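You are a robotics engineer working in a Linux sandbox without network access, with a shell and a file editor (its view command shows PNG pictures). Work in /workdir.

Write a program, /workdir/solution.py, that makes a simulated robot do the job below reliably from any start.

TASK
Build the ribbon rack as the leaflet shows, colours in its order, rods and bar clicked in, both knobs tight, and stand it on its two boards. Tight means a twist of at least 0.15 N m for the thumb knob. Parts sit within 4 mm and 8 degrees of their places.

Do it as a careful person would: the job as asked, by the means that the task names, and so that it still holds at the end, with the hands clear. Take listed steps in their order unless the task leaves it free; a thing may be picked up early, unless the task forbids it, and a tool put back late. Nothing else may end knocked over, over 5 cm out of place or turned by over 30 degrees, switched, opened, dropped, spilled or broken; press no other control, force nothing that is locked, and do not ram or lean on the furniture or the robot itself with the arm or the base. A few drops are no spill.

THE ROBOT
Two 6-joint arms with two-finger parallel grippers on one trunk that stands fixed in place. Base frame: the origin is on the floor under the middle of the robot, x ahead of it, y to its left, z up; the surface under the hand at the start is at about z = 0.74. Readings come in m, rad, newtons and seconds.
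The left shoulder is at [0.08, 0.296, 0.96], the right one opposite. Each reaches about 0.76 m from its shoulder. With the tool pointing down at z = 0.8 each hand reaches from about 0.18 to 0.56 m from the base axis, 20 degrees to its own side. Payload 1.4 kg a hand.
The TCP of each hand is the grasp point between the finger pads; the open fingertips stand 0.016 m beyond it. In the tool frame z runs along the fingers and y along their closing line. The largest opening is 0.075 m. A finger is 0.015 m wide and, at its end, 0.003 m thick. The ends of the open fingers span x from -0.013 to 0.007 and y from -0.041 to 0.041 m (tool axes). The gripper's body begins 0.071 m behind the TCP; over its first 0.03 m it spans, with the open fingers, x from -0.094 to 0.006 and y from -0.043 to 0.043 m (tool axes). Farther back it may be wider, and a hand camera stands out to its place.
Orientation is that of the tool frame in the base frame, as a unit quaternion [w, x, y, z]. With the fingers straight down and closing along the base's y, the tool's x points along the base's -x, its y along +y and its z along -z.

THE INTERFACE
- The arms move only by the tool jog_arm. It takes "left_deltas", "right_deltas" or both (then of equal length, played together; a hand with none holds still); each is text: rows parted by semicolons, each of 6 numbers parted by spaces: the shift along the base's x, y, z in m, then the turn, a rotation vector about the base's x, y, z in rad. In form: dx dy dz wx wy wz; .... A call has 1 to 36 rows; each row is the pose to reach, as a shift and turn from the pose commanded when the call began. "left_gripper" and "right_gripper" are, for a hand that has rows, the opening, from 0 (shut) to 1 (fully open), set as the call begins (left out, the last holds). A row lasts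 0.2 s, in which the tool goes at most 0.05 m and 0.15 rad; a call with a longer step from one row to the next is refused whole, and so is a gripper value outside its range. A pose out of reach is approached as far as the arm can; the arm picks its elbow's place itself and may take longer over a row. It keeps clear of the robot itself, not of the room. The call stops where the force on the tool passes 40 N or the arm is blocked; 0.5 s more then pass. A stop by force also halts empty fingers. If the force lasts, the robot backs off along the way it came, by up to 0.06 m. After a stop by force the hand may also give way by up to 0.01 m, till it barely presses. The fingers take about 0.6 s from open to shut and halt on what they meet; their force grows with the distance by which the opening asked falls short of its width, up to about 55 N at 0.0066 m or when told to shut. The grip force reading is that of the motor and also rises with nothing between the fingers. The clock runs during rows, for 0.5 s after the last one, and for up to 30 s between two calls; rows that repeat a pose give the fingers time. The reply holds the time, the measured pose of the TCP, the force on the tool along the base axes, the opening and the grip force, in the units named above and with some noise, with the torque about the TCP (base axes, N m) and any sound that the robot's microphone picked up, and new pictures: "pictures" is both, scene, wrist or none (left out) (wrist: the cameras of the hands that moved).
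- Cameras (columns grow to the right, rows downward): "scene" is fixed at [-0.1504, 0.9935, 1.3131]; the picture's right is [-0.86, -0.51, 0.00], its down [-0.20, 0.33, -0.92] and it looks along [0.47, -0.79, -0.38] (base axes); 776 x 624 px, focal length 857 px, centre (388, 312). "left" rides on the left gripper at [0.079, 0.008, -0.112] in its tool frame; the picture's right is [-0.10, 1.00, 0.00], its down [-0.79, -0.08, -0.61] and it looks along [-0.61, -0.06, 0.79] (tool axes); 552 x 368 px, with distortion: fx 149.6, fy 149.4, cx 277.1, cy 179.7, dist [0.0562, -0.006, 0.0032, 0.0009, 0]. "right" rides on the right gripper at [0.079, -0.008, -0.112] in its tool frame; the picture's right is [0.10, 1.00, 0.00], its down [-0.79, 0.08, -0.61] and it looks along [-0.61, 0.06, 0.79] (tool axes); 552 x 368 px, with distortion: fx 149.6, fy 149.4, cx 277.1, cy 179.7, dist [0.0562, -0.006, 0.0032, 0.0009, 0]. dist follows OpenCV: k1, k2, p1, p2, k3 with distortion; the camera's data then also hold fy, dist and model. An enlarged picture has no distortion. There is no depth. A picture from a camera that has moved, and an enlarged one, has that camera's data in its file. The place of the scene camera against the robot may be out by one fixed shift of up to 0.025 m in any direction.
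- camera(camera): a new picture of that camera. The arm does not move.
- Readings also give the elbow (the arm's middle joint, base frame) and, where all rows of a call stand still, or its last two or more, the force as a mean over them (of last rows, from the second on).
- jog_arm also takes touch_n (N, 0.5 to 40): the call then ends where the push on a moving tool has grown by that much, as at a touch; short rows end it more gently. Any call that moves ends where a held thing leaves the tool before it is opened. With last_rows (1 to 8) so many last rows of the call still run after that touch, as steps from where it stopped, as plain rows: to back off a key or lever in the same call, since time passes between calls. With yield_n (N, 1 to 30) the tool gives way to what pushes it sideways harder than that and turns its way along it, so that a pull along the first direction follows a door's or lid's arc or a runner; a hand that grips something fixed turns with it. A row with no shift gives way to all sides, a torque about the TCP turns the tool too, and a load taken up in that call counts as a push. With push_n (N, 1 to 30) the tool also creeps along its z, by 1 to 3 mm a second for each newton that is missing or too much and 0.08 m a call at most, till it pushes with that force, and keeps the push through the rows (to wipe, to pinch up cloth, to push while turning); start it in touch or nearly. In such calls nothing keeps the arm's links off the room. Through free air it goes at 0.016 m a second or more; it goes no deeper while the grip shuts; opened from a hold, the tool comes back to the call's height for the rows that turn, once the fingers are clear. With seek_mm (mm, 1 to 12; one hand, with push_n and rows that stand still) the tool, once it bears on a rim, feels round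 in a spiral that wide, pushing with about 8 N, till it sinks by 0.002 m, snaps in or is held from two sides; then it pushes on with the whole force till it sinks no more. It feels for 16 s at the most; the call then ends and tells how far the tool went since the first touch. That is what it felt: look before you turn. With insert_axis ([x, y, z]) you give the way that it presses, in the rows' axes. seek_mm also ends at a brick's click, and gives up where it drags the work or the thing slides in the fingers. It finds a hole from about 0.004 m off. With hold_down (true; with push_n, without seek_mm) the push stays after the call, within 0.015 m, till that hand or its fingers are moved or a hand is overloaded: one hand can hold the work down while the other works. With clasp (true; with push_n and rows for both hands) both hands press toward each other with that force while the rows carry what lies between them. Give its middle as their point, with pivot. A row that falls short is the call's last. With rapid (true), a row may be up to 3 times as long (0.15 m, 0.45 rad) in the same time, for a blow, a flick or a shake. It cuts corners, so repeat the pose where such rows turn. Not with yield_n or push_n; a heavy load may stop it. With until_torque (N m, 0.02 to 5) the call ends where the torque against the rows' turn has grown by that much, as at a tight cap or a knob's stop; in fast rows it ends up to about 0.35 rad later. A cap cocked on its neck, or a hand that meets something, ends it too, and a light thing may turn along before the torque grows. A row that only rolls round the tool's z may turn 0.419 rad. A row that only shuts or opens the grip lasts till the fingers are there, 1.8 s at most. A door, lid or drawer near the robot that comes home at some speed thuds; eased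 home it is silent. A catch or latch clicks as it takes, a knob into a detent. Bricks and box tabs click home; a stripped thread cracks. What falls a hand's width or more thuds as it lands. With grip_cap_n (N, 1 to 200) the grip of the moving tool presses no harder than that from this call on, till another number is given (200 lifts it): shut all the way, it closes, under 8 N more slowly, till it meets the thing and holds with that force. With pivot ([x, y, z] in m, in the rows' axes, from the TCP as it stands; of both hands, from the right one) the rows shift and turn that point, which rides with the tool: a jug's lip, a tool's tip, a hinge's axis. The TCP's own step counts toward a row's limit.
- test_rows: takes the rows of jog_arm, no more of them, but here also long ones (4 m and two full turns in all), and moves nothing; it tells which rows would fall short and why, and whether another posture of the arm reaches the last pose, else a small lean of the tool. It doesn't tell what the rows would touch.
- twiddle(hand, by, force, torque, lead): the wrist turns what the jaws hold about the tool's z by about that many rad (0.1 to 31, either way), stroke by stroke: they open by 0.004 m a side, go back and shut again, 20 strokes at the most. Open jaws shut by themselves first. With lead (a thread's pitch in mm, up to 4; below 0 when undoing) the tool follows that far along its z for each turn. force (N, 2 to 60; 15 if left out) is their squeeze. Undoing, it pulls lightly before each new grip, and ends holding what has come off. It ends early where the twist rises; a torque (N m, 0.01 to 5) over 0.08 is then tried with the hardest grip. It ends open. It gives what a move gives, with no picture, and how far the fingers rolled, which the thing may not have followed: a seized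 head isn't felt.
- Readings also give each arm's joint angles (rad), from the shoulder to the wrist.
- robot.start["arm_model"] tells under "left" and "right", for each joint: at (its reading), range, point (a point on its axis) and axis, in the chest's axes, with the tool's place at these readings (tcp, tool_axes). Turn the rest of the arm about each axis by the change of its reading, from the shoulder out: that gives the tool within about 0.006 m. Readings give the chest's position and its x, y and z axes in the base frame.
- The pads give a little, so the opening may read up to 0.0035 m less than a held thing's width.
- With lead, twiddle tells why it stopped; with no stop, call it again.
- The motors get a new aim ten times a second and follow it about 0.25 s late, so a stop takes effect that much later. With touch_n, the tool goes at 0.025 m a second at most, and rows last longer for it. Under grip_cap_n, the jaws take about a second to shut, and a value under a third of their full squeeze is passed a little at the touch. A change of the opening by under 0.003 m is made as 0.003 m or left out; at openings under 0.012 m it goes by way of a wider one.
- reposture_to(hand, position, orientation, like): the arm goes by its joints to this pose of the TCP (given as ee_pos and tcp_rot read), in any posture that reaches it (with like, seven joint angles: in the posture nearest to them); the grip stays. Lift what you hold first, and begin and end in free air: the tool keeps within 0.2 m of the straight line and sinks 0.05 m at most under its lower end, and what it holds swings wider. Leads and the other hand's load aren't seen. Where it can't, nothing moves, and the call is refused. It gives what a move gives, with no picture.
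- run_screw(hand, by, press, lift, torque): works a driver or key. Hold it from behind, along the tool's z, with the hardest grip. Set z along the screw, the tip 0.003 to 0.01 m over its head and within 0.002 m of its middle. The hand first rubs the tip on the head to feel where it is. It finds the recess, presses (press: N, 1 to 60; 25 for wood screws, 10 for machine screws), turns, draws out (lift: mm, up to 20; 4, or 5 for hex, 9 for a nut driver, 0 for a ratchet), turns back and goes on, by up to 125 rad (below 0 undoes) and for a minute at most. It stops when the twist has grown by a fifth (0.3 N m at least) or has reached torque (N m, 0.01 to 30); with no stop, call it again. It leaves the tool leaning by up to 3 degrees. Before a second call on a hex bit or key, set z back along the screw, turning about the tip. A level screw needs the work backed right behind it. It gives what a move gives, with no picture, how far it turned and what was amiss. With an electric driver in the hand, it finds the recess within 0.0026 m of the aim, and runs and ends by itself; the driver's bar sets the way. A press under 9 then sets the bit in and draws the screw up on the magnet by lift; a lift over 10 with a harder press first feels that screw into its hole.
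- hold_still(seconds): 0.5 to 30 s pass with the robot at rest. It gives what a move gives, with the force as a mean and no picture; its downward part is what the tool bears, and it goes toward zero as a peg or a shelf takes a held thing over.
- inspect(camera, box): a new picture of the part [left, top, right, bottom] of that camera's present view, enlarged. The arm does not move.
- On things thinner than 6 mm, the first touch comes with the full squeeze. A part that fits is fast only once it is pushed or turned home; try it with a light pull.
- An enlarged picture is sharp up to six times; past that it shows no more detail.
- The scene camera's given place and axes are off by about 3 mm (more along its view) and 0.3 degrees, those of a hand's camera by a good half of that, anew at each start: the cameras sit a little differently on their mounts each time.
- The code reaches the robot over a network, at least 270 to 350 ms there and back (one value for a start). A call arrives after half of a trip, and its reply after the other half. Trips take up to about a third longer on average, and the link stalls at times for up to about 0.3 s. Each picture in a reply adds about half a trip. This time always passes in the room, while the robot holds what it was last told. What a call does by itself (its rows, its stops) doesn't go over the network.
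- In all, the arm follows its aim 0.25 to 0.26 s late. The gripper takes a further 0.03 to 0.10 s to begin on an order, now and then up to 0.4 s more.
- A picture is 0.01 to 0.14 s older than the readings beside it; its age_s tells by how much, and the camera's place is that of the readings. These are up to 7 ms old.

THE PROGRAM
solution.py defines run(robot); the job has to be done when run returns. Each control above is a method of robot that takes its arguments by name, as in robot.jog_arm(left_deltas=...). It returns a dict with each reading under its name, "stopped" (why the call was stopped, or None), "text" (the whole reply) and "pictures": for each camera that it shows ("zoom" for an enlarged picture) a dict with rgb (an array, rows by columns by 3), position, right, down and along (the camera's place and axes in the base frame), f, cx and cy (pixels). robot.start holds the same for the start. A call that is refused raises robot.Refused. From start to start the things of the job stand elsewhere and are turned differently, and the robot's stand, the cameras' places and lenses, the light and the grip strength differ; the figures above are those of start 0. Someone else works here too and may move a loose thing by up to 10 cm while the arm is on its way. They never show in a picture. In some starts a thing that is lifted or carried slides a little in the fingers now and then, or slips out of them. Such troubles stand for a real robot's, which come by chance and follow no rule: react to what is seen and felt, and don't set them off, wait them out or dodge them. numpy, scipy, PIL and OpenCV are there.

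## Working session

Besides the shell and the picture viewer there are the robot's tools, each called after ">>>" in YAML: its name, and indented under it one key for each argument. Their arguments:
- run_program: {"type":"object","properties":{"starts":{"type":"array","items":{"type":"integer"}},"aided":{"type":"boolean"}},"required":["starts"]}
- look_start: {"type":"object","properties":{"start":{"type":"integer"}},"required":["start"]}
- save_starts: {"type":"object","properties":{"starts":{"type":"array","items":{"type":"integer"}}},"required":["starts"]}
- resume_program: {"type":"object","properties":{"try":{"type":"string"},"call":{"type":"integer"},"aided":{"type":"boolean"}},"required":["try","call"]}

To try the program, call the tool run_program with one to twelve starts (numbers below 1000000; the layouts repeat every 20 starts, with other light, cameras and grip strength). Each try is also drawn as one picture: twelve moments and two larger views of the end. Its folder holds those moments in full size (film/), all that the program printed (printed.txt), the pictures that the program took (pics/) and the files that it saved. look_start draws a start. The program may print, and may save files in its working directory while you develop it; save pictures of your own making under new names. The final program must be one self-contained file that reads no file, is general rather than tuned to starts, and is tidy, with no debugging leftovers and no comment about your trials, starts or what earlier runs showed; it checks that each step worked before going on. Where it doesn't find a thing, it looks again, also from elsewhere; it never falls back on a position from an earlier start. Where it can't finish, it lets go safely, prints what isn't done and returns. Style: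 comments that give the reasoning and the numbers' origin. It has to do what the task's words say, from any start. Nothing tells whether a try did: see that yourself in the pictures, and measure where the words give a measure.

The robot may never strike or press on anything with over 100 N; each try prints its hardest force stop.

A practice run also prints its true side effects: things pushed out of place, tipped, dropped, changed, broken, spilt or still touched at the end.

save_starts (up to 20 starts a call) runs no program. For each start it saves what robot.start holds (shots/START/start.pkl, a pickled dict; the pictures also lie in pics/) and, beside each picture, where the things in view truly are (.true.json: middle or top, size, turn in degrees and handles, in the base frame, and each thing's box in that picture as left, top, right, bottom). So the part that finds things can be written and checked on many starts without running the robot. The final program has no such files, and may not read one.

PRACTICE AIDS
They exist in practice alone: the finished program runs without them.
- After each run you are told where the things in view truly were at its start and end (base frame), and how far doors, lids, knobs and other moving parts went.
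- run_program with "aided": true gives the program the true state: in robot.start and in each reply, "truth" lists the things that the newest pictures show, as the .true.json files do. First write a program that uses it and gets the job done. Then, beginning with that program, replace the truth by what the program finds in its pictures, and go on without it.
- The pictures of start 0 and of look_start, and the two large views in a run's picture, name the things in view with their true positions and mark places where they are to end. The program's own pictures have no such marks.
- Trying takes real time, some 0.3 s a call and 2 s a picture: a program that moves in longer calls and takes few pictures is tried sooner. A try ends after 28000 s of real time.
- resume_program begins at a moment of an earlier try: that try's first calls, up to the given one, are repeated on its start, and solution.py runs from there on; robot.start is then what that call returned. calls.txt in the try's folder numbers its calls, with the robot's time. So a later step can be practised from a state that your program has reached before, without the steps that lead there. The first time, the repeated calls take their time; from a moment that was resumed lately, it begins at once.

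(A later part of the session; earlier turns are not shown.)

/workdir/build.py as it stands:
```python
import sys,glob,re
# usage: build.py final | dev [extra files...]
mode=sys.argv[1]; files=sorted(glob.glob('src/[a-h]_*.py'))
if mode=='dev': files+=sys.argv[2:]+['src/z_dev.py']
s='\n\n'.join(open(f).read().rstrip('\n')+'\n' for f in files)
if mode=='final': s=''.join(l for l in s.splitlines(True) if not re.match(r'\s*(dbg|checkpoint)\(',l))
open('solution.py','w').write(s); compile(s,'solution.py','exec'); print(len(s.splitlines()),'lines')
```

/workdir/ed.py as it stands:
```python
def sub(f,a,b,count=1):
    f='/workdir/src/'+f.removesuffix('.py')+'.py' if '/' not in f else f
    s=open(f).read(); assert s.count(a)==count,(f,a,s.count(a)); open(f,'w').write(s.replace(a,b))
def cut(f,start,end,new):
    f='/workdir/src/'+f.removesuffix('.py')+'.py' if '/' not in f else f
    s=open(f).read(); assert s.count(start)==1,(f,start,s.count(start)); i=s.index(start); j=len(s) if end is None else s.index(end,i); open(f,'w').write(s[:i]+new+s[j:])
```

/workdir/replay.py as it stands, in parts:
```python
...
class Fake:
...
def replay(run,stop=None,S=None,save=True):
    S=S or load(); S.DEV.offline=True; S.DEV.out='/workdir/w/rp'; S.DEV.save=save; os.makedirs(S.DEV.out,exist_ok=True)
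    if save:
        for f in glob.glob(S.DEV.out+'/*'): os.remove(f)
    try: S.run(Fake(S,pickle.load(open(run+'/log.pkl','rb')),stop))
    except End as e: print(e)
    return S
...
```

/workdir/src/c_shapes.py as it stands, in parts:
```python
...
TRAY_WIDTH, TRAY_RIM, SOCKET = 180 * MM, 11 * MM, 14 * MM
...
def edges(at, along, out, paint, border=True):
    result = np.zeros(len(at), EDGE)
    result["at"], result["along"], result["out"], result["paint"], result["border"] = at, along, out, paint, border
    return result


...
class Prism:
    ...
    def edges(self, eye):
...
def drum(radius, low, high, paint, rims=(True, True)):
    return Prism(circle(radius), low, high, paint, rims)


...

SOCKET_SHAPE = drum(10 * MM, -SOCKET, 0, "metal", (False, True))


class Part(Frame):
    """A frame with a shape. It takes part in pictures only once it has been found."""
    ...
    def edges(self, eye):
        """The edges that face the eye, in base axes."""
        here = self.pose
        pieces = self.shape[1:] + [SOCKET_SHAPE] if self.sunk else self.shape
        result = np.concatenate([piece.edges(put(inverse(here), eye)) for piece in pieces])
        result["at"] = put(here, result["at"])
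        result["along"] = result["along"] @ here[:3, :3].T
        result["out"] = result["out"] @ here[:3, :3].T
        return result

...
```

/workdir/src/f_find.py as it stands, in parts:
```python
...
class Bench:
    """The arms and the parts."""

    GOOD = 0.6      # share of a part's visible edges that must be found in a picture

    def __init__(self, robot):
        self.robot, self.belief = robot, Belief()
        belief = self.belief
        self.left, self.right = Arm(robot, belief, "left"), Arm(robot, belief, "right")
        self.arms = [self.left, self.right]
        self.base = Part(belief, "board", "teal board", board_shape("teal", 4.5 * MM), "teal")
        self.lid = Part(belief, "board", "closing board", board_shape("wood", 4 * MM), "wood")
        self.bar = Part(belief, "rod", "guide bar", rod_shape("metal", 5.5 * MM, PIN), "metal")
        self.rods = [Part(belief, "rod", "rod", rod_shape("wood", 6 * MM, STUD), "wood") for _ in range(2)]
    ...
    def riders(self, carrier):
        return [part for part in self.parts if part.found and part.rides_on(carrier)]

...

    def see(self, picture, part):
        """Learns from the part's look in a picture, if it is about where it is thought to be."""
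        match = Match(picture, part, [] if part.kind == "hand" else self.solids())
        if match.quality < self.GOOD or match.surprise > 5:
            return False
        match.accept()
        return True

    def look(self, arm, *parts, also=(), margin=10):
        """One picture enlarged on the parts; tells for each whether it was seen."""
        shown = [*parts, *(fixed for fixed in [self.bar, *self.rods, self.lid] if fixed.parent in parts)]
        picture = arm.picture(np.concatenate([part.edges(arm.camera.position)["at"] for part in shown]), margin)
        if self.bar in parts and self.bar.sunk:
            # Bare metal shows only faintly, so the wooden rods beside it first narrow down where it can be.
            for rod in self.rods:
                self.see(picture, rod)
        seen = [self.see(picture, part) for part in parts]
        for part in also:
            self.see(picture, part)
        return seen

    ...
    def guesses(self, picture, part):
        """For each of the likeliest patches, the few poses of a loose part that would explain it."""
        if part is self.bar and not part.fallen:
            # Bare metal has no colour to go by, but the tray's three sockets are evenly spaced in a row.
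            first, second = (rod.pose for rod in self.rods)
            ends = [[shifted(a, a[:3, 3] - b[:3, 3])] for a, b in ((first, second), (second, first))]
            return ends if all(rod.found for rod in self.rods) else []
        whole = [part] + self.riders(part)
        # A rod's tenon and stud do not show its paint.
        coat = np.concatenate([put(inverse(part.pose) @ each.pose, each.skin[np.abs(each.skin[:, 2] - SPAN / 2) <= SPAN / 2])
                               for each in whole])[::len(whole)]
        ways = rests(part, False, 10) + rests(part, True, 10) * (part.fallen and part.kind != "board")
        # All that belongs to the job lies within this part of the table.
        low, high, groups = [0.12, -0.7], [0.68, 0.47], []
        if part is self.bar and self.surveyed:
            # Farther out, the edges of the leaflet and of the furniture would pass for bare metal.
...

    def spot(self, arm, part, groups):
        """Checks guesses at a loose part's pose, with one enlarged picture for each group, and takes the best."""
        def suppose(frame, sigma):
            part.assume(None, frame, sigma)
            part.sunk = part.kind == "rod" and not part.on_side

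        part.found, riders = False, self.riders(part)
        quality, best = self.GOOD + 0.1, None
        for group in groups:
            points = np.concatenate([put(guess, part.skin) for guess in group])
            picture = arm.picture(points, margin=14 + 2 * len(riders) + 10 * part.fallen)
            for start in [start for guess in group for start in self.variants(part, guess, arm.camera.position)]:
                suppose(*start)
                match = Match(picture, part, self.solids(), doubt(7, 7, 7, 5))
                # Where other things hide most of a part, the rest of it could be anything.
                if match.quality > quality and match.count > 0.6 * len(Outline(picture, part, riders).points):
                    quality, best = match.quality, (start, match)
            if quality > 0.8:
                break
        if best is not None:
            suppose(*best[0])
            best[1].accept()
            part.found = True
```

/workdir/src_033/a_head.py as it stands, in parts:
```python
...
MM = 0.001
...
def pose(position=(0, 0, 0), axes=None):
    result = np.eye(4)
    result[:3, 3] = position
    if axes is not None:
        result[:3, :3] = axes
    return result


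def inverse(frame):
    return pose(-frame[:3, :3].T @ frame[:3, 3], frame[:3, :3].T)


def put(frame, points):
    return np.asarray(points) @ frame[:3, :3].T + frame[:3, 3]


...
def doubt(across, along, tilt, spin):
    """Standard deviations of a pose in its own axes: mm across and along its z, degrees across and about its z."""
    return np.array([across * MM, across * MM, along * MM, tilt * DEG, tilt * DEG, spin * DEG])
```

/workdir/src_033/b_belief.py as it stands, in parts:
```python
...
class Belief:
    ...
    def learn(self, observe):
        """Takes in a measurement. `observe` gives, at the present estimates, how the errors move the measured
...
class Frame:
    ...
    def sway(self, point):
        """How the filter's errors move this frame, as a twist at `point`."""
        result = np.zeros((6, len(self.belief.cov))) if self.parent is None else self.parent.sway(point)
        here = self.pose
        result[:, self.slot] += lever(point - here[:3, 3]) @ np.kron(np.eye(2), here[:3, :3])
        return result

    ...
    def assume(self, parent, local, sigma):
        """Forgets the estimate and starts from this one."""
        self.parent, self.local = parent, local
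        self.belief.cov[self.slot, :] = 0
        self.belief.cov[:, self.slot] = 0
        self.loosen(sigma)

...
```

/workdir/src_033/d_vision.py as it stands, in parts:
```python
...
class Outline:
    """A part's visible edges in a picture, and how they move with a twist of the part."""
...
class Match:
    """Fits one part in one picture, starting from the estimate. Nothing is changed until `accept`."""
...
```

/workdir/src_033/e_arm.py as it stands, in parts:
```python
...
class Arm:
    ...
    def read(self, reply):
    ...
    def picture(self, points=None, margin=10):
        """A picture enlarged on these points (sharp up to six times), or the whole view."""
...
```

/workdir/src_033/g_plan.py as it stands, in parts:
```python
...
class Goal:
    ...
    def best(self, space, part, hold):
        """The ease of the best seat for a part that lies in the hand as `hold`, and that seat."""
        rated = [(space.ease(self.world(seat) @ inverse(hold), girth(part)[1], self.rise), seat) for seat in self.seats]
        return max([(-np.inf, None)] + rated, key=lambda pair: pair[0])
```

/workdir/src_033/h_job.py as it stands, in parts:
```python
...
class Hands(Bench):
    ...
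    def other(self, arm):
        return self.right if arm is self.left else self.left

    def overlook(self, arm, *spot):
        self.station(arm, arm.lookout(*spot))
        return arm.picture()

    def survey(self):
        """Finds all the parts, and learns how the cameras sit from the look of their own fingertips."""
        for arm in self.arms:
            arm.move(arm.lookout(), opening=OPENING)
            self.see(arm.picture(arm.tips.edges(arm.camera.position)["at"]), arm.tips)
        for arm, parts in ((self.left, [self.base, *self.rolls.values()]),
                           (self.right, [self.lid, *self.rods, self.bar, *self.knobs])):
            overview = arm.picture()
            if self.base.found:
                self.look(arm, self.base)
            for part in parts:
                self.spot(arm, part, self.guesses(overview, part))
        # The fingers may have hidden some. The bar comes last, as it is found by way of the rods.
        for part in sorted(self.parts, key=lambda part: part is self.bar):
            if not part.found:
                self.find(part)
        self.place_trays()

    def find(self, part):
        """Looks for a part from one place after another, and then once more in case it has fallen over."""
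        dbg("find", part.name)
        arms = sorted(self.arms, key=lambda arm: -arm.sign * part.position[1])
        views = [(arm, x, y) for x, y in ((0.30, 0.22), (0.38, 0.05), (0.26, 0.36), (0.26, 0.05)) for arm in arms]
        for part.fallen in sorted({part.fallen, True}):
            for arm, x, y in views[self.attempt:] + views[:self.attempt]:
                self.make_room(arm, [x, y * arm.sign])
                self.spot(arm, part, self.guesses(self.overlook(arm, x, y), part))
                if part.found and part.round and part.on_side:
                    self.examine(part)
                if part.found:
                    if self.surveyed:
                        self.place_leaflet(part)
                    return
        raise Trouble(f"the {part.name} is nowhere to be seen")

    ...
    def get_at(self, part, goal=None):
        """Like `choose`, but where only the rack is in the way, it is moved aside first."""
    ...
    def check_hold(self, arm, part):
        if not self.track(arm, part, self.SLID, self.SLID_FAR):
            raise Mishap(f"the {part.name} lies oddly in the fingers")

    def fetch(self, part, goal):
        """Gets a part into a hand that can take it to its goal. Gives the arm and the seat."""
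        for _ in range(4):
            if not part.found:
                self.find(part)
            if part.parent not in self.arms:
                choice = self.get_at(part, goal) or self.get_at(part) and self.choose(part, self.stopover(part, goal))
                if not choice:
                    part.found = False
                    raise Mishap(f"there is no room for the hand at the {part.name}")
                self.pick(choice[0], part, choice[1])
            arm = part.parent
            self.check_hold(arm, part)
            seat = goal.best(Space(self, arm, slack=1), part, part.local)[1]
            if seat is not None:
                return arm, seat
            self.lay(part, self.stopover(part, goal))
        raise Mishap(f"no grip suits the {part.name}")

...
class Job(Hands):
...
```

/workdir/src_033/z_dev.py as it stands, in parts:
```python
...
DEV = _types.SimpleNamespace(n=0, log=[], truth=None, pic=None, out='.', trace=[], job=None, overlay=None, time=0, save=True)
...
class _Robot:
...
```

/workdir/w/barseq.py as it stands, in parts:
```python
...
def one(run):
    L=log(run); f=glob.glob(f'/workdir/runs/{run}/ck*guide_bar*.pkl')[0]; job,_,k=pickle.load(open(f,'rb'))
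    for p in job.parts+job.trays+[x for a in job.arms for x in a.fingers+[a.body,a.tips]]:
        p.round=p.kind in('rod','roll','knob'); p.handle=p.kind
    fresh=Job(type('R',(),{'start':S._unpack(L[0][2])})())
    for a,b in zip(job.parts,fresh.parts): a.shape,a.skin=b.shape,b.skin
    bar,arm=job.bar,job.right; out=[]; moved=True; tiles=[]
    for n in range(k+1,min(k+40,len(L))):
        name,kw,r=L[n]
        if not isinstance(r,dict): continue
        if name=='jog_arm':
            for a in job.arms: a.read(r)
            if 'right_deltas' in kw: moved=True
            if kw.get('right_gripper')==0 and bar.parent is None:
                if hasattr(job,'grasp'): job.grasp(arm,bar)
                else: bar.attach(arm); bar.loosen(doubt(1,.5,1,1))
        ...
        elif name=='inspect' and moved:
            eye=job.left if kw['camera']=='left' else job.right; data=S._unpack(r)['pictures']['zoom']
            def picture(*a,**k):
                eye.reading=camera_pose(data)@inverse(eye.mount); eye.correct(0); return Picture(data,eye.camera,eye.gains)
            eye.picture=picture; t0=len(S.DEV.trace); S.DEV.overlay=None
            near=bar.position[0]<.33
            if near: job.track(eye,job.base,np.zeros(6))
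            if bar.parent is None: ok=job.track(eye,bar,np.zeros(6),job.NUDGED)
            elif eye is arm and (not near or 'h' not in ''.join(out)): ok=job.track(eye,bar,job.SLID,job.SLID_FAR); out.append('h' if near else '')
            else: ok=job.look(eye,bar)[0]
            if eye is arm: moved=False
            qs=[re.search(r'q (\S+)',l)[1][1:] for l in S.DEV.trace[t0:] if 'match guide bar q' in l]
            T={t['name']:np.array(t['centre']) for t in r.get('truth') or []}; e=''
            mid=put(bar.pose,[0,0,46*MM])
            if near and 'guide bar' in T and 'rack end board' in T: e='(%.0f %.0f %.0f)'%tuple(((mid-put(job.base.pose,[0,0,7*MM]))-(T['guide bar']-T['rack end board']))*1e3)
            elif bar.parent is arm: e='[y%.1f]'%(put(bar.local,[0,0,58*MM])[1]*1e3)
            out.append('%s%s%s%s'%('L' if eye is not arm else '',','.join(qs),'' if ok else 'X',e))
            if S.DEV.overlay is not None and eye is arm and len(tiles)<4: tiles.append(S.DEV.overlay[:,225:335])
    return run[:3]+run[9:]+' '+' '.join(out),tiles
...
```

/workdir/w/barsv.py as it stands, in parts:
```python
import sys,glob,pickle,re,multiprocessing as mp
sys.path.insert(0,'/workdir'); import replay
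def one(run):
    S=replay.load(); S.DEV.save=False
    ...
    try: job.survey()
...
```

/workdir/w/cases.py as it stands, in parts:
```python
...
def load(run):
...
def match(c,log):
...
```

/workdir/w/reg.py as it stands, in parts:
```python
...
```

View /workdir/w/m.png

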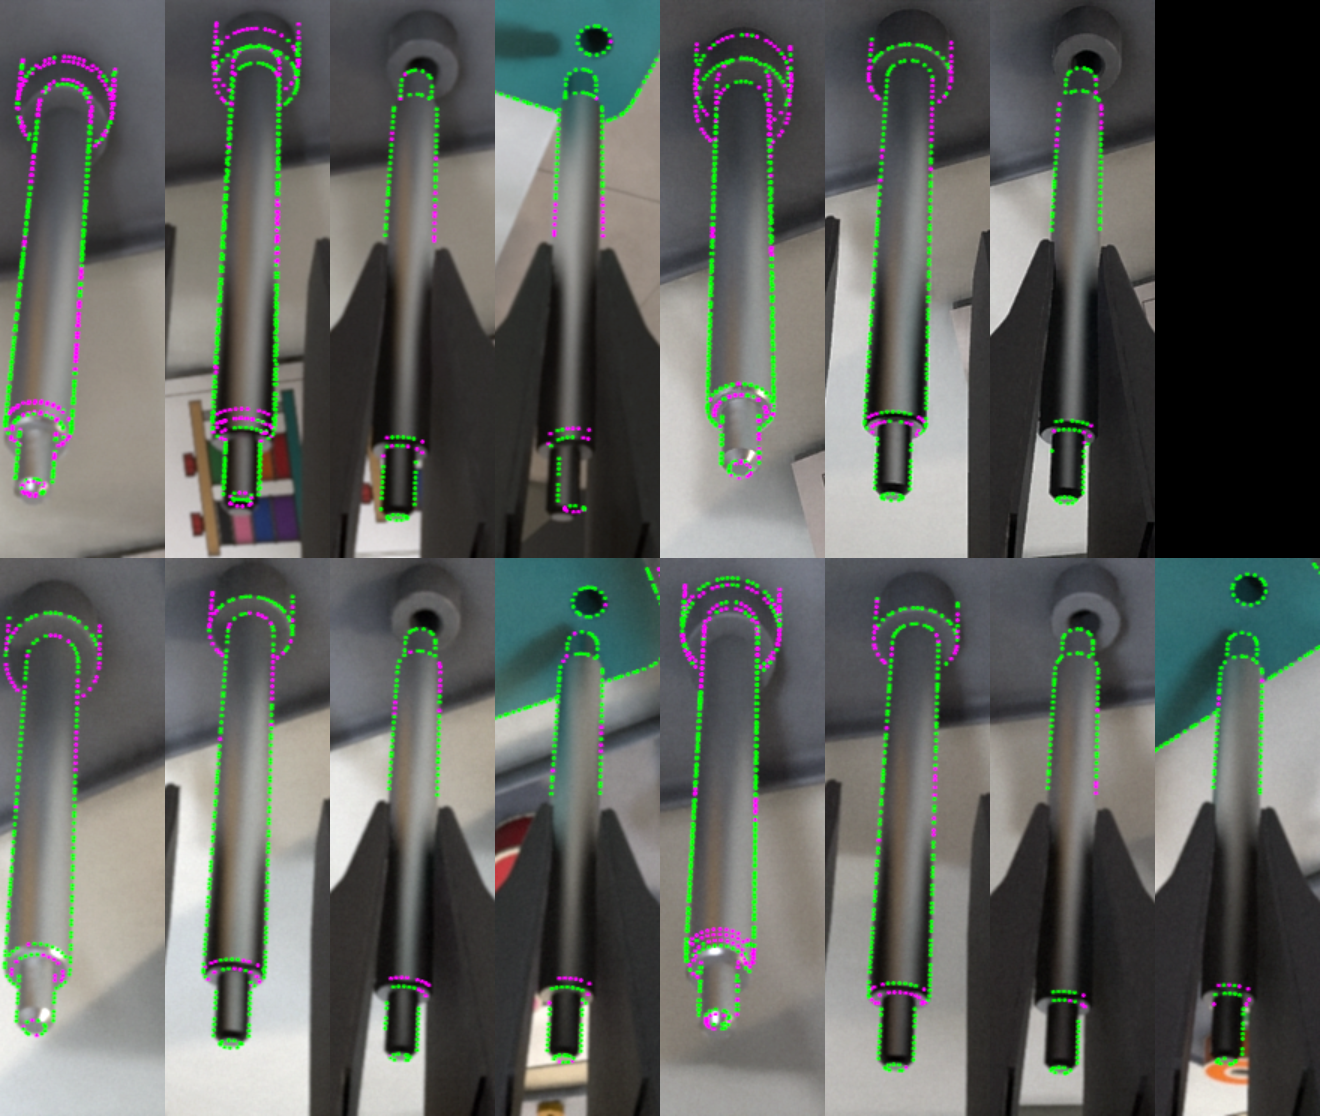

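```bash
cd /workdir; cat runs/0[1-3]*/trace.txt 2>/dev/null | grep MISHAP | sed -E 's/^\[[0-9]+\] MISHAP //' | cut -c1-60 | sort | uniq -c | sort -rn | head -40; grep -l "MISHAP the \(rod\|guide bar\) is not where" runs/*/trace.txt
```

```text
     41 there is no clear way for the arm
     13 the guide bar lies oddly in the fingers
     13 the guide bar cannot be taken to its place
     12 the rod lies oddly in the fingers
     10 the knob stuck before it was down
      9 the guide bar is not in the fingers
      9 the closing board cannot be taken to its place
      8 the knob does not get tight
      8 the closing board is not in the fingers
      7 the rod is not in the fingers
      7 the rod did not click in
      6 the teal board is not where it was
      6 the green roll lies oddly in the fingers
      5 the right arm was stopped: dropped
      5 the knob is not in the fingers
      5 the green roll is not where it was
      4 the green roll cannot be taken to its place
      3 the yellow roll is not in the fingers
      3 the teal board is not in the fingers
      3 the rod did not find its hole
      3 the red roll is not in the fingers
      3 the purple roll is not in the fingers
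      3 the pink roll is not in the fingers
      3 the orange roll is not in the fingers
      3 the guide bar is not where it was
      3 the green roll is not in the fingers
      3 the blue roll is not in the fingers
      3 the black roll is not in the fingers
      2 the yellow roll is not where it was
      2 the pink roll is not where it was
      2 the fingers did not close on the guide bar alone
      2 the closing board is not where it was
      2 the black roll lies oddly in the fingers
      2 the black roll is not where it was
      2 the black roll did not go onto its rod
      1 there is no room for the hand at the knob
      1 the rod is not where it was
      1 the red roll is not where it was
      1 the red roll did not go onto its rod
      1 the knob is not where it was
runs/027_start35/trace.txt
runs/028_start36/trace.txt
```

```bash
cd /workdir; for r in 027_start35 028_start36; do grep -B8 "MISHAP the \(rod\|guide bar\) is not where" runs/$r/trace.txt | grep -v took | grep -v "~" | cut -c1-140 | tail -12; echo; done; ls runs/033_start53 | grep -v "^v\|^ck"; ls runs/033_start53/film | head -3
```

```text
[212]     match rod q 0.93 n 196 s 1.4 mm [ 0.9 -0.4  1.4] deg [ 0.1 -0.2 -0. ] f 475
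[212] choose rod 5.31 left [411.  50. 760.] yaw -0 pitch -16
[215]     match rod q 0.19 n 186 s 0.8 mm [ 1.1 -0.9 -0.1] deg [-0. -0.  0.] f 381
[216]     match rod q 0.27 n 154 s 5.7 mm [19.4 -1.   0.8] deg [-0.1 -0.2  0.2] f 360
[217]     match rod q 0.45 n 127 s 4.3 mm [45.5 -1.  -0.1] deg [-0.  -0.1  0.2] f 319
[217] MISHAP the rod is not where it was

[188]     match guide bar q 0.51 n 187 s 2.1 mm [-1.9 -0.4 -1.1] deg [-0.   1.2  0.2] f 364
[189]     match guide bar q 0.47 n 176 s 0.7 mm [-5.3 -0.4 -1. ] deg [-0.   0.1  0.1] f 322
[189] MISHAP the guide bar is not where it was
--
[234] choose guide bar -inf left [509. 488. 757.] yaw -0 pitch 3
[234] choose guide bar 5.00 left [509. 488. 757.] yaw -0 pitch 3
[234] choose guide bar 7.51 left [332. 118. 758.] yaw 30 pitch 28
[234] choose guide bar 2.76 left [509. 488. 757.] yaw -0 pitch 3
[236]     match guide bar q 0.54 n 185 s 3.6 mm [ 1.9 -1.3 -2.1] deg [-0.1 -1.3  0.4] f 509
[237]     match guide bar q 0.57 n 167 s 2.6 mm [-0.1 -1.2 -2. ] deg [-0.1 -1.9  0.4] f 472
[238]     match guide bar q 0.56 n 145 s 2.1 mm [ 0.4 -1.1 -3. ] deg [-0.1 -1.4  0.5] f 403
[238] MISHAP the guide bar is not where it was

calls.txt
film
film.png
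log.pkl
pics
printed.txt
solution.py
trace.txt
00_0s.png
01_51s.png
02_97s.png
```

```bash
cd /workdir; cat > w/e2.py <<'EOF'
import sys; sys.path.insert(0,'/workdir')
from ed import *
cut('c_shapes','''        pieces = self.shape[1:] + [SOCKET_SHAPE]''','''        result["at"] = put''','''        result = np.concatenate([piece.edges(put(inverse(here), eye)) for piece in self.shape[self.sunk:]])
''')
sub('c_shapes','''SOCKET_SHAPE = drum(10 * MM, -SOCKET, 0, "metal", (False, True))


''','')
cut('f_find','''        if part is self.bar and not part.fallen:
            # Bare metal''','''        whole = [part] + self.riders(part)''','')
sub('f_find','''    def spot(self, arm, part, groups):''','''    def seek(self, arm, part, overview):
        """Looks for a loose part from where the arm is."""
        if part is not self.bar or part.fallen:
            self.spot(arm, part, self.guesses(overview, part))
        elif all(rod.found for rod in self.rods):
            part.found = any(self.suppose_bar(*rods) or self.look(arm, part)[0] for rods in (self.rods, self.rods[::-1]))

    def suppose_bar(self, near, far):
        """Bare metal has no colour to go by, but the tray's three sockets are evenly spaced in a row."""
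        def observe():
            shares, weight = {self.bar: 1, near: -2, far: 1}, np.eye(3) / (0.5 * MM) ** 2
            return (sum(share * rod.sway(rod.position)[:3] for rod, share in shares.items()), weight,
                    -weight @ sum(share * rod.position for rod, share in shares.items()))

        self.bar.assume(None, pose(2 * near.position - far.position), doubt(100, 100, 0.5, 0))
        self.bar.sunk = True
        self.belief.learn(observe)

    def spot(self, arm, part, groups):''')
sub('h_job','''self.spot(arm, part, self.guesses(overview, part))''','''self.seek(arm, part, overview)''')
sub('h_job','''self.spot(arm, part, self.guesses(self.overlook(arm, x, y), part))''','''self.seek(arm, part, self.overlook(arm, x, y))''')
sub('f_find','''        if self.bar in parts and self.bar.sunk:''','''        if self.bar in parts and self.bar.sunk and self.bar.found:''')
EOF
python w/e2.py; python build.py dev; cd w; python - <<'EOF'
s=open('barseq.py').read()
s=s.replace("    bar,arm=job.bar,job.right;","    job.suppose_bar(*sorted(job.rods,key=lambda r:np.linalg.norm(r.position-job.bar.position)))\n    bar,arm=job.bar,job.right;")
s=s.replace("[1][1:] for l","[1].lstrip('0') for l")
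open('barseq.py','w').write(s)
EOF
python barseq.py; python barsv.py | grep -v "new \[\]"
```

```text
2089 lines
02418 .75 .64 |  .82[y0.2] h .75(-2 2 -3) .76(-2 2 -3)
0243 .77 .74 |  .87[y-0.1] h .92(0 -1 -1) .99(-0 -1 -1) .93(-0 -2 -0)
0245 .64 .75 |  .84[y0.2] h .90(-1 4 -1) .96(-1 4 -1) .97(-0 4 -1)
0247 .70 .80 |  .84[y0.0] h .89(-0 4 -0) .80(-1 4 -1)
02615 .82 .74 |  .84[y0.2]
02617 .83 .77 |  .92[y0.2]
02619 .74 .80 |  .84[y0.2]
02726 .70 .79 |  .86[y-0.1]
02735 .74 .89 |  .84[y-0.0]
02737 .73 .79 |  .85[y0.2]
02830 .73 .74 |  .91[y0.1]
02832 .71 .77 |  .78[y0.1]
02836 .67 .74 |  .81[y0.2]
03341 .71 .74 |  .80[y0.2]
03346 .75 .70 |  .87[y0.0] h .89(0 2 -1)
03348 .76 .89 |  .95[y0.1] h .84(0 0 -0) .96(0 1 -0)
03350 .67 .82 |  .85[y0.1] h .89(-1 0 0) .90(-0 -0 -0)
03351 .68 .73 |  .81[y0.1] h .74(-0 -2 0) .81(-1 -2 0) .87(-0 -2 0) .88(-0 -2 0)
03352 .77 .83 |  .86[y0.1] h .85(2 2 -1) .89(1 1 -1)
03353 .71 .82 |  .81[y0.1] h .93(-0 0 0) .87(-0 0 0) .88(0 -0 -0)
03354 .60 .79 |  .56,.60X[y-0.2] h .89(-1 -1 1) .77(0 -1 1) .82(-0 -2 0)
03356 .67 .78 |  .88[y0.2] h .86(1 2 -0) .93(1 2 -1)
03359 .67 .82 |  .86[y0.3] h .83(1 2 -1) .86(0 1 -1) .85(1 2 -1)
024_start18 old ['0.86'] new ['0.83'] off 0.8 tilt 0.5
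026_start15 old ['0.98'] new ['0.41', '0.89'] off 0.0 tilt 0.2
026_start19 old ['0.25', '0.96'] new ['0.09', '0.82'] off 0.1 tilt 0.2
027_start26 old ['0.95'] new ['0.31', '0.79'] off 0.0 tilt 0.3
027_start35 old ['0.94'] new ['0.94'] off 0.1 tilt 0.2
027_start37 old ['0.46', '0.88'] new ['0.43', '0.83'] off 0.1 tilt 0.2
028_start30 old ['0.87'] new ['0.69'] off 0.2 tilt 0.3
028_start32 old ['0.86'] new ['0.88'] off 0.1 tilt 0.3
028_start36 old ['0.20', '0.91'] new ['0.18', '0.80'] off 0.1 tilt 0.2
033_start41 old ['0.89'] new ['0.82'] off 0.2 tilt 0.7
033_start46 old ['0.22', '0.99'] new ['0.37', '0.88'] off 0.1 tilt 0.2
033_start48 old ['0.01', '0.90'] new ['0.05', '0.87'] off 0.1 tilt 0.1
033_start50 old ['0.95'] new ['0.80'] off 0.2 tilt 0.2
033_start51 old ['0.26', '0.88'] new ['0.62'] off 0.1 tilt 0.2
033_start52 old ['0.89'] new ['0.90'] off 0.1 tilt 0.1
033_start53 old ['0.93'] new ['0.81'] off 0.0 tilt 0.5
033_start54 old ['0.81'] new ['0.88'] off 0.0 tilt 0.1
033_start56 old ['0.94'] new ['0.82'] off 0.1 tilt 0.3
033_start59 old ['0.40', '0.93'] new ['0.20', '0.85'] off 0.1 tilt 0.4
```

```bash
cd /workdir/w; sed -i 's/            elif eye is arm and (not near or/            elif not near and bar.parent is arm: continue\n            elif eye is arm and (not near or/' barseq.py; sed -i 's/range(k+1,min(k+40,len(L)))/range(k+1,min(k+60,len(L)))/' barseq.py; python barseq.py; grep -n "match guide bar" ../runs/033_start51/trace.txt | head -2; grep "guide bar" ../runs/026_start15/trace.txt | grep match | head -8
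```

```text
02418 .75 .64 | h .84(-1 1 -2) .90(-1 1 -2)
0243 .77 .74 | h .91(0 -1 -1) .99(-0 -1 -1) .90(-0 -2 -1)
0245 .64 .75 | h .85(-1 4 -1) .96(-1 4 -1) .97(-0 4 -1)
0247 .70 .80 | h .88(-0 4 -0) .83(-1 4 -1)
02615 .82 .74 |
02617 .83 .77 |
02619 .74 .80 |
02726 .70 .79 |
02735 .74 .89 |
02737 .73 .79 |
02830 .73 .74 |
02832 .71 .77 |
02836 .67 .74 |
03341 .71 .74 |
03346 .75 .70 | h .81(0 1 -1)
03348 .76 .89 | h .82(0 1 -0) .96(0 1 -0)
03350 .67 .82 | h .91(0 2 -1) .86(1 2 -1)
03351 .68 .73 | h .75(-0 -2 0) .83(-1 -2 0) .87(-0 -2 0) .90(-0 -3 1)
03352 .77 .83 | h .85(1 1 -1) .90(1 1 -1)
03353 .71 .82 | h .91(-1 -1 1) .89(-1 -0 1) .91(-0 -1 0)
03354 .60 .79 | h .89(-1 -1 1) .77(0 -1 1) .82(-0 -2 0)
03356 .67 .78 | h .87(-0 -0 1) .91(-0 -1 1)
03359 .67 .82 | h .85(1 1 -1) .91(0 1 -1) .86(1 1 -1)
56:[40]     match guide bar q 0.26 n 87 s 2.6 mm [15.  22.5 -1. ] deg [-2.1 -0.7  0.4] f 895
57:[41]     match guide bar q 0.88 n 166 s 1.1 mm [-9.9  3.7  0.2] deg [0.8 0.6 0.1] f 915
[21]     match guide bar unseen 0
[22]     match guide bar q 0.98 n 120 s 0.5 mm [ 0.1  0.1 -0.2] deg [-0.2  0.4  0. ] f 900
[69]     match guide bar q 0.94 n 172 s 2.1 mm [-0.2 -3.7 -1.9] deg [-0.  -0.2  0.3] f 683
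[72]     match guide bar q 0.83 n 184 s 1.0 mm [-0.7 -0.5 -0.1] deg [0.1 0.1 0. ] f 496
[76]     match guide bar q 0.90 n 105 s 1.2 mm [ 1.3 -0.2 -0.6] deg [ 0.2  0.8 -0.1] f 470
[82]     match guide bar q 0.63 n 104 s 1.5 mm [ 0.8  0.7 -0.6] deg [ 0.  -0.8  0. ] f 470
[88]     match guide bar q 0.52 n 61 s 3.2 mm [-0.5  0.9 -1.2] deg [-0.2 -0.3 -0.2] f 570
[90]     match guide bar q 0.69 n 78 s 3.2 mm [-0.4  0.4 -0.2] deg [-0.1  0.2  0. ] f 361
```

```bash
cd /workdir/w; cat > t1.py <<'EOF'
import sys,pickle,cv2,numpy as np
sys.path.insert(0,'/workdir'); import replay
tiles=[]
for run in ('033_start51','027_start37','026_start15','028_start30'):
    S=replay.load(); S.DEV.save=False
    L=pickle.load(open('/workdir/runs/'+run+'/log.pkl','rb')); job=S.Job(S._Robot(replay.Fake(S,L)))
    mi=S.Match.__init__
    def init(s,pic,part,*a,**k):
        mi(s,pic,part,*a,**k)
        if part is job.bar: im=S.DEV.overlay.copy(); cv2.putText(im,'%s %.2f n%d'%(run,s.quality,s.count),(2,14),0,.5,(255,255,0)); tiles.append(im)
    S.Match.__init__=init
    try: job.survey()
    except replay.End as e: pass
tiles+=[tiles[0]*0]*(-len(tiles)%3)
cv2.imwrite('m.png',np.vstack([np.hstack(tiles[i:i+3]) for i in range(0,len(tiles),3)])[...,::-1])
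EOF
python t1.py
```

```text
(no output)
```

View /workdir/w/m.png

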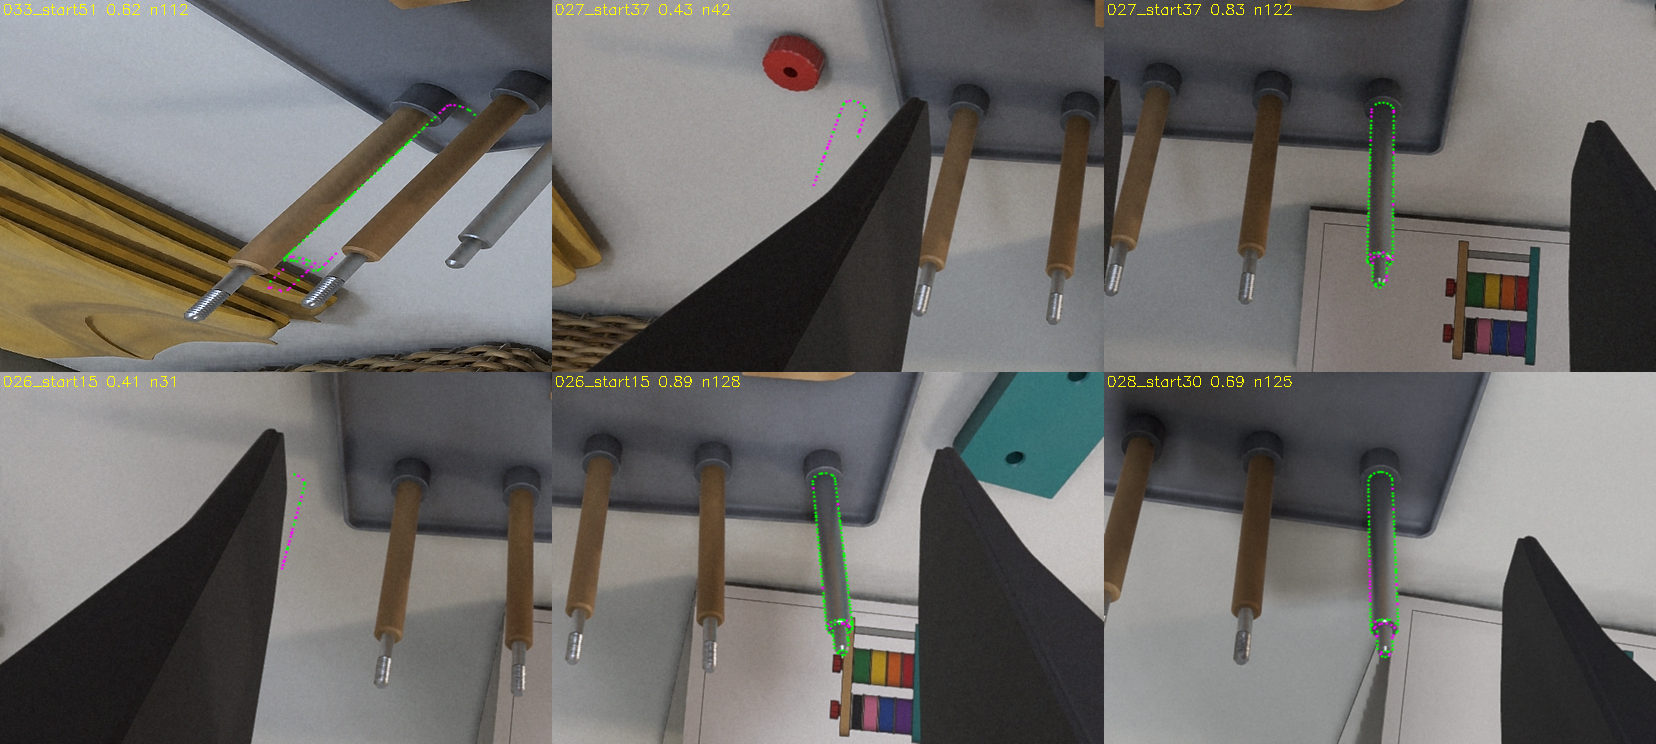

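```bash
cd /workdir; cp src_033/f_find.py src_033/h_job.py src/; cat > w/e2.py <<'EOF'
import sys; sys.path.insert(0,'/workdir')
from ed import *
sub('f_find','''        seen = [self.see(picture, part) for part in parts]
        for part in also:''','''        if self.bar in parts and self.bar.sunk:
            # Bare metal shows only faintly, so the wooden rods beside it first narrow down where it can be.
            for rod in self.rods:
                self.see(picture, rod)
        seen = [self.see(picture, part) for part in parts]
        for part in also:''')
sub('f_find','''    def spot(self, arm, part, groups):''','''    def tie_bar(self):
        """Takes in that the bar stands in line with the rods, and as far from the nearer one as that from the other."""
        def observe():
            return (sum(share * rod.sway(rod.position)[:3] for rod, share in shares), weight,
                    -weight @ sum(share * rod.position for rod, share in shares))

        near, far = sorted(self.rods, key=lambda rod: np.linalg.norm(rod.position - self.bar.position))
        shares, weight = ((self.bar, 1), (near, -2), (far, 1)), np.eye(3) / (0.5 * MM) ** 2
        self.belief.learn(observe)

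    def spot(self, arm, part, groups):''')
sub('f_find','''            part.sunk = part.kind == "rod" and not part.on_side
''','''            part.sunk = part.kind == "rod" and not part.on_side
            if part is self.bar and not part.fallen:
                self.tie_bar()
''')
sub('h_job','''            if part.parent not in self.arms:
                choice = self.get_at(part, goal) or''','''            # Against its grey socket the bar's end does not show, so it is first checked over the teal board.
            faint = part is self.bar and part.sunk
            if part.parent not in self.arms:
                choice = self.get_at(part, goal) or''')
sub('h_job','''            self.check_hold(arm, part)
            seat = goal.best(''','''            if not faint:
                self.check_hold(arm, part)
            seat = goal.best(''')
EOF
python w/e2.py; python build.py dev; cd w; python - <<'EOF'
s=open('barseq.py').read()
s=s.replace("job.suppose_bar(*sorted(job.rods,key=lambda r:np.linalg.norm(r.position-job.bar.position)))","job.bar.assume(None,pose(job.bar.position),doubt(40,.5,1,30)); job.tie_bar()")
open('barseq.py','w').write(s)
EOF
python barseq.py | grep -v "|$"; python barsv.py | grep -v "new \[\]"
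```

```text
2091 lines
02418 .69 .64 | h .85(-1 1 -2) .91(-1 1 -1)
0243 .75 .72 | h .92(0 -1 -1) .99(-0 -1 -1) .90(-0 -2 -1)
0245 .67 .76 | h .93(-1 4 -1) .97(-0 4 -1) .97(-0 4 -1)
0247 .78 .76 | h .90(-0 4 -0) .83(-1 4 -1)
03346 .79 .74 | h .81(0 1 -1)
03348 .76 .89 | h .90(0 0 -0) .96(0 1 -0)
03350 .67 .84 | h .95(0 2 -1) .86(1 2 -1)
03351 .67 .71 | h .80(-0 -2 0) .82(-1 -3 1) .86(-0 -3 0) .91(-0 -3 1)
03352 .76 .80 | h .85(2 2 -1) .89(1 1 -1)
03353 .64 .78 | h .92(-0 -0 0) .86(-0 0 1) .91(0 -1 -0)
03354 .66 .71 | h .93(-0 -1 1) .81(0 -1 1) .85(-0 -2 0)
03356 .73 .81 | h .85(-0 -0 0) .91(-0 -1 0)
03359 .71 .82 | h .85(1 -0 -1) .82(0 -0 -1) .82(1 1 -0)
024_start18 old ['0.86'] new ['0.83'] off 0.7 tilt 0.5
026_start15 old ['0.98'] new ['0.44', '0.89'] off 0.0 tilt 0.3
026_start19 old ['0.25', '0.96'] new ['0.02', '0.82'] off 0.1 tilt 0.3
027_start26 old ['0.95'] new ['0.29', '0.80'] off 0.0 tilt 0.3
027_start35 old ['0.94'] new ['0.91'] off 0.1 tilt 0.2
027_start37 old ['0.46', '0.88'] new ['0.39', '0.80'] off 0.1 tilt 0.3
028_start30 old ['0.87'] new ['0.73'] off 0.1 tilt 0.3
028_start32 old ['0.86'] new ['0.87'] off 0.1 tilt 0.8
028_start36 old ['0.20', '0.91'] new ['0.09', '0.81'] off 0.1 tilt 0.2
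033_start41 old ['0.89'] new ['0.91'] off 0.0 tilt 0.0
033_start46 old ['0.22', '0.99'] new ['0.32', '0.88'] off 0.1 tilt 0.3
033_start48 old ['0.01', '0.90'] new ['0.06', '0.87'] off 0.1 tilt 0.1
033_start50 old ['0.95'] new ['0.80'] off 0.2 tilt 0.3
033_start51 old ['0.26', '0.88'] new ['0.33', '0.74'] off 0.0 tilt 1.0
033_start52 old ['0.89'] new ['0.85'] off 0.1 tilt 1.8
033_start53 old ['0.93'] new ['0.81'] off 0.0 tilt 0.6
033_start54 old ['0.81'] new ['0.88'] off 0.0 tilt 0.2
033_start56 old ['0.94'] new ['0.82'] off 0.1 tilt 0.3
033_start59 old ['0.40', '0.93'] new ['0.16', '0.82'] off 0.1 tilt 0.4
```

```bash
cd /workdir; cat > w/e2.py <<'EOF'
import sys; sys.path.insert(0,'/workdir')
from ed import *
sub('f_find','''    GOOD = 0.6      # share of a part's visible edges that must be found in a picture

''','')
sub('f_find','''    def see(self, picture, part):''','''    def pass_mark(self, part):
        """Share of a part's visible edges that must be found in a picture. Grey on its grey tray, the bar shows fewer."""
        return 0.5 if part is self.bar and part.sunk else 0.6

    def see(self, picture, part):''')
sub('f_find','''match.quality < self.GOOD or''','''match.quality < self.pass_mark(part) or''')
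sub('f_find','''        quality, best = self.GOOD + 0.1, None
''','''        quality, best = 0, None
''')
sub('f_find','''                if match.quality > quality and match.count > 0.6 * len(Outline(picture, part, riders).points):
''','''                if (match.quality > max(quality, self.pass_mark(part) + 0.1)
                        and match.count > 0.6 * len(Outline(picture, part, riders).points)):
''')
EOF
python w/e2.py; python build.py dev; grep -n GOOD src/*.py; cd w; ls cases; mkdir -p cases_old; mv cases/* cases_old/; time (ls ../runs | grep ^033_ | xargs -P2 -n1 python dump.py)
```

```text
2094 lines
018_start0.pkl
018_start4.pkl
018_start6.pkl
023_start18.pkl
023_start2.pkl
023_start5.pkl
023_start9.pkl
024_start1.pkl
024_start18.pkl
024_start3.pkl
024_start5.pkl
024_start7.pkl
024_start8.pkl
While screwing a knob onto the far rod: the teal board is not where it was.
033_start46 370
While clicking the guide bar into the bar hole: the guide bar lies oddly in the fingers.
While clicking the guide bar into the bar hole: the guide bar lies oddly in the fingers.
While clicking the guide bar into the bar hole: the guide bar lies oddly in the fingers.
While putting on the closing board: the closing board is not where it was.
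033_start41 470
033_start48 363
033_start50 360
While clicking the guide bar into the bar hole: the guide bar lies oddly in the fingers.
While clicking the guide bar into the bar hole: the guide bar lies oddly in the fingers.
033_start51 374
033_start52 358
While screwing a knob onto the far rod: there is no room for the hand at the knob.
033_start53 379
While clicking the guide bar into the bar hole: the guide bar lies oddly in the fingers.
While screwing a knob onto the middle rod: the knob is not where it was.
033_start54 388
033_start56 359
033_start59 359
real	6m33.908s
user	12m41.194s
sys	0m10.783s
```

```bash
cd /workdir/w; python reg.py bar; python reg.py rod; python reg.py "teal" | head -30; python reg.py rack | head -20
```

```text
guide bar      0  169 old [0.33 0.4  0.71] new [0.33 0.39 0.7 ] fails 59 58 surprise>2 19 23
guide bar      1   59 old [0.44 0.47 0.87] new [0.51 0.53 0.83] fails 17 15 surprise>2 4 4
033_start41 94 guide bar 0 q 0.85>0.78 d 7.1mm 1.8deg n 120 s 1.9>0.4
033_start41 94 guide bar 0 q 0.64>0.66 d 2.3mm 0.2deg n 110 s 1.4>1.9
033_start41 94 guide bar 0 q 0.46>0.66 d 14.2mm 0.1deg n 110 s 2.9>1.0
033_start41 94 guide bar 0 q 0.52>0.61 d 0.9mm 0.4deg n 101 s 2.1>1.8
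033_start41 94 guide bar 0 q 0.62>0.62 d 4.5mm 0.3deg n 104 s 2.6>2.9
033_start41 97 guide bar 0 q 0.65>0.76 d 9.1mm 0.0deg n 176 s 1.9>2.4
033_start41 106 guide bar 1 q 0.57>0.84 d 7.1mm 3.3deg n 96 s 1.7>2.4
033_start41 107 guide bar 1 q 0.87>0.76 d 2.7mm 2.4deg n 78 s 1.9>1.6
033_start46 44 guide bar 0 q 0.92>0.71 d 2.7mm 0.8deg n 170 s 1.7>3.4
033_start46 47 guide bar 0 q 0.71>0.78 d 3.1mm 0.3deg n 186 s 1.8>2.1
033_start50 49 guide bar 1 q 0.98>0.86 d 1.0mm 1.1deg n 97 s 1.2>0.6
033_start51 41 guide bar 0 q 0.88>0.84 d 0.7mm 1.6deg n 166 s 1.1>0.7
033_start51 59 guide bar 0 q 0.70>0.71 d 1.2mm 0.4deg n 176 s 4.2>3.1
033_start51 62 guide bar 0 q 0.61>0.70 d 1.0mm 0.0deg n 178 s 2.7>2.8
033_start51 66 guide bar 1 q 0.51>0.65 d 2.7mm 0.3deg n 100 s 2.7>1.5
033_start51 67 guide bar 1 q 0.58>0.63 d 0.9mm 0.9deg n 95 s 0.4>0.4
033_start51 68 guide bar 1 q 0.67>0.62 d 0.8mm 0.9deg n 99 s 1.3>1.4
033_start51 73 guide bar 1 q 0.89>0.75 d 2.1mm 0.0deg n 87 s 1.4>1.8
033_start51 75 guide bar 1 q 0.86>0.81 d 1.3mm 1.4deg n 104 s 1.1>1.6
033_start52 48 guide bar 0 q 0.85>0.56 d 5.6mm 2.1deg n 168 s 2.7>3.6
033_start53 80 guide bar 0 q 0.90>0.73 d 2.8mm 0.3deg n 190 s 1.3>1.4
033_start53 88 guide bar 1 q 0.99>0.92 d 1.3mm 1.9deg n 106 s 1.1>1.3
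033_start54 48 guide bar 0 q 0.81>0.87 d 1.8mm 0.7deg n 167 s 0.9>0.3
033_start54 67 guide bar 0 q 0.67>0.62 d 1.4mm 0.5deg n 173 s 2.0>2.3
033_start54 70 guide bar 0 q 0.64>0.75 d 2.9mm 0.1deg n 179 s 0.9>2.3
033_start54 74 guide bar 1 q 0.62>0.54 d 0.7mm 0.6deg n 104 s 1.6>1.5
033_start54 77 guide bar 1 q 0.47>0.64 d 4.7mm 7.7deg n 79 s 2.9>2.4
033_start54 79 guide bar 1 q 0.64>0.67 d 11.7mm 6.0deg n 80 s 3.2>2.1
033_start54 82 guide bar 1 q 0.71>0.77 d 0.9mm 7.8deg n 97 s 2.1>1.7
033_start54 86 guide bar 0 q 0.70>0.56 d 1.1mm 0.4deg n 57 s 7.6>5.4
033_start54 89 guide bar 1 q 0.63>0.59 d 0.1mm 0.1deg n 79 s 3.7>3.9
033_start56 53 guide bar 1 q 0.93>0.89 d 1.0mm 1.5deg n 96 s 0.7>1.4
rod            0  506 old [0.57 0.71 0.87] new [0.56 0.71 0.87] fails 16 17 surprise>2 84 31
rod            1   80 old [0.79 0.84 0.9 ] new [0.78 0.85 0.93] fails 0 0 surprise>2 1 0
033_start41 178 rod 0 q 0.75>0.82 d 0.8mm 0.7deg n 70 s 0.6>1.3
033_start41 213 rod 0 q 0.77>0.76 d 0.7mm 0.4deg n 52 s 3.3>0.6
033_start46 219 rod 0 q 0.60>0.75 d 0.8mm 0.3deg n 66 s 2.2>1.9
033_start48 285 rod 0 q 0.85>0.85 d 0.8mm 0.3deg n 41 s 3.0>1.0
033_start50 117 rod 0 q 0.71>0.89 d 1.1mm 0.6deg n 90 s 1.9>1.2
033_start51 171 rod 0 q 0.91>0.94 d 0.8mm 0.5deg n 50 s 3.7>1.0
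033_start51 197 rod 0 q 0.94>0.82 d 0.9mm 0.7deg n 58 s 4.4>1.7
033_start51 248 rod 0 q 0.89>0.88 d 0.9mm 0.4deg n 52 s 4.8>0.5
033_start52 155 rod 0 q 0.82>0.84 d 0.8mm 0.4deg n 50 s 4.3>0.6
033_start53 153 rod 0 q 0.85>0.92 d 0.7mm 0.8deg n 67 s 3.1>1.9
033_start53 186 rod 0 q 0.86>0.95 d 0.6mm 0.4deg n 50 s 3.6>0.5
033_start53 238 rod 0 q 0.82>0.77 d 0.8mm 0.3deg n 41 s 3.5>0.6
033_start54 115 rod 1 q 0.85>0.85 d 1.9mm 0.8deg n 105 s 2.1>0.5
033_start54 184 rod 0 q 0.86>0.65 d 0.6mm 0.4deg n 50 s 3.6>0.7
033_start56 114 rod 1 q 0.95>0.90 d 2.5mm 0.8deg n 99 s 0.9>1.7
033_start56 152 rod 0 q 0.93>0.96 d 0.7mm 0.5deg n 47 s 3.5>0.3
033_start56 155 rod 0 q 0.90>0.90 d 0.7mm 0.3deg n 55 s 2.2>2.0
033_start59 79 rod 1 q 0.94>0.91 d 1.7mm 1.0deg n 113 s 1.0>1.4
033_start59 81 rod 1 q 0.94>0.95 d 1.4mm 1.3deg n 114 s 1.8>0.3
teal board     0 1250 old [0.69 0.77 0.87] new [0.68 0.74 0.86] fails 16 16 surprise>2 62 62
teal board     1   25 old [0.81 0.83 0.91] new [0.81 0.83 0.91] fails 0 0 surprise>2 0 0
033_start46 279 teal board 0 q 0.73>0.73 d 1.1mm 0.3deg n 234 s 1.6>1.0
033_start48 308 teal board 0 q 0.85>0.81 d 0.6mm 0.1deg n 364 s 0.6>1.2
033_start48 344 teal board 0 q 0.76>0.72 d 0.8mm 0.3deg n 341 s 0.6>1.0
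033_start52 281 teal board 0 q 0.85>0.80 d 0.7mm 0.2deg n 347 s 2.0>0.7
033_start53 308 teal board 0 q 0.69>0.74 d 1.1mm 0.3deg n 368 s 1.4>0.9
033_start54 229 teal board 0 q 0.82>0.80 d 0.7mm 0.1deg n 371 s 1.5>2.2
033_start54 258 teal board 0 q 0.70>0.76 d 0.9mm 0.2deg n 434 s 0.7>1.1
033_start54 282 teal board 0 q 0.80>0.69 d 0.7mm 0.2deg n 336 s 1.3>2.0
033_start54 286 teal board 0 q 0.80>0.72 d 0.8mm 0.1deg n 272 s 0.7>1.8
033_start54 374 teal board 0 q 0.69>0.72 d 0.7mm 0.2deg n 342 s 0.6>1.4
033_start59 211 teal board 0 q 0.78>0.83 d 1.2mm 0.2deg n 439 s 1.2>0.9
033_start59 223 teal board 0 q 0.75>0.79 d 1.5mm 0.3deg n 442 s 1.1>1.4
033_start59 262 teal board 0 q 0.70>0.67 d 1.1mm 0.1deg n 118 s 1.3>2.7
033_start59 321 teal board 0 q 0.67>0.74 d 1.2mm 0.3deg n 334 s 0.8>1.2
rack           0   70 old [0.76 0.82 0.89] new [0.76 0.82 0.89] fails 0 0 surprise>2 6 6
rack           1   20 old [0.79 0.82 0.87] new [0.79 0.82 0.87] fails 0 0 surprise>2 1 1
```

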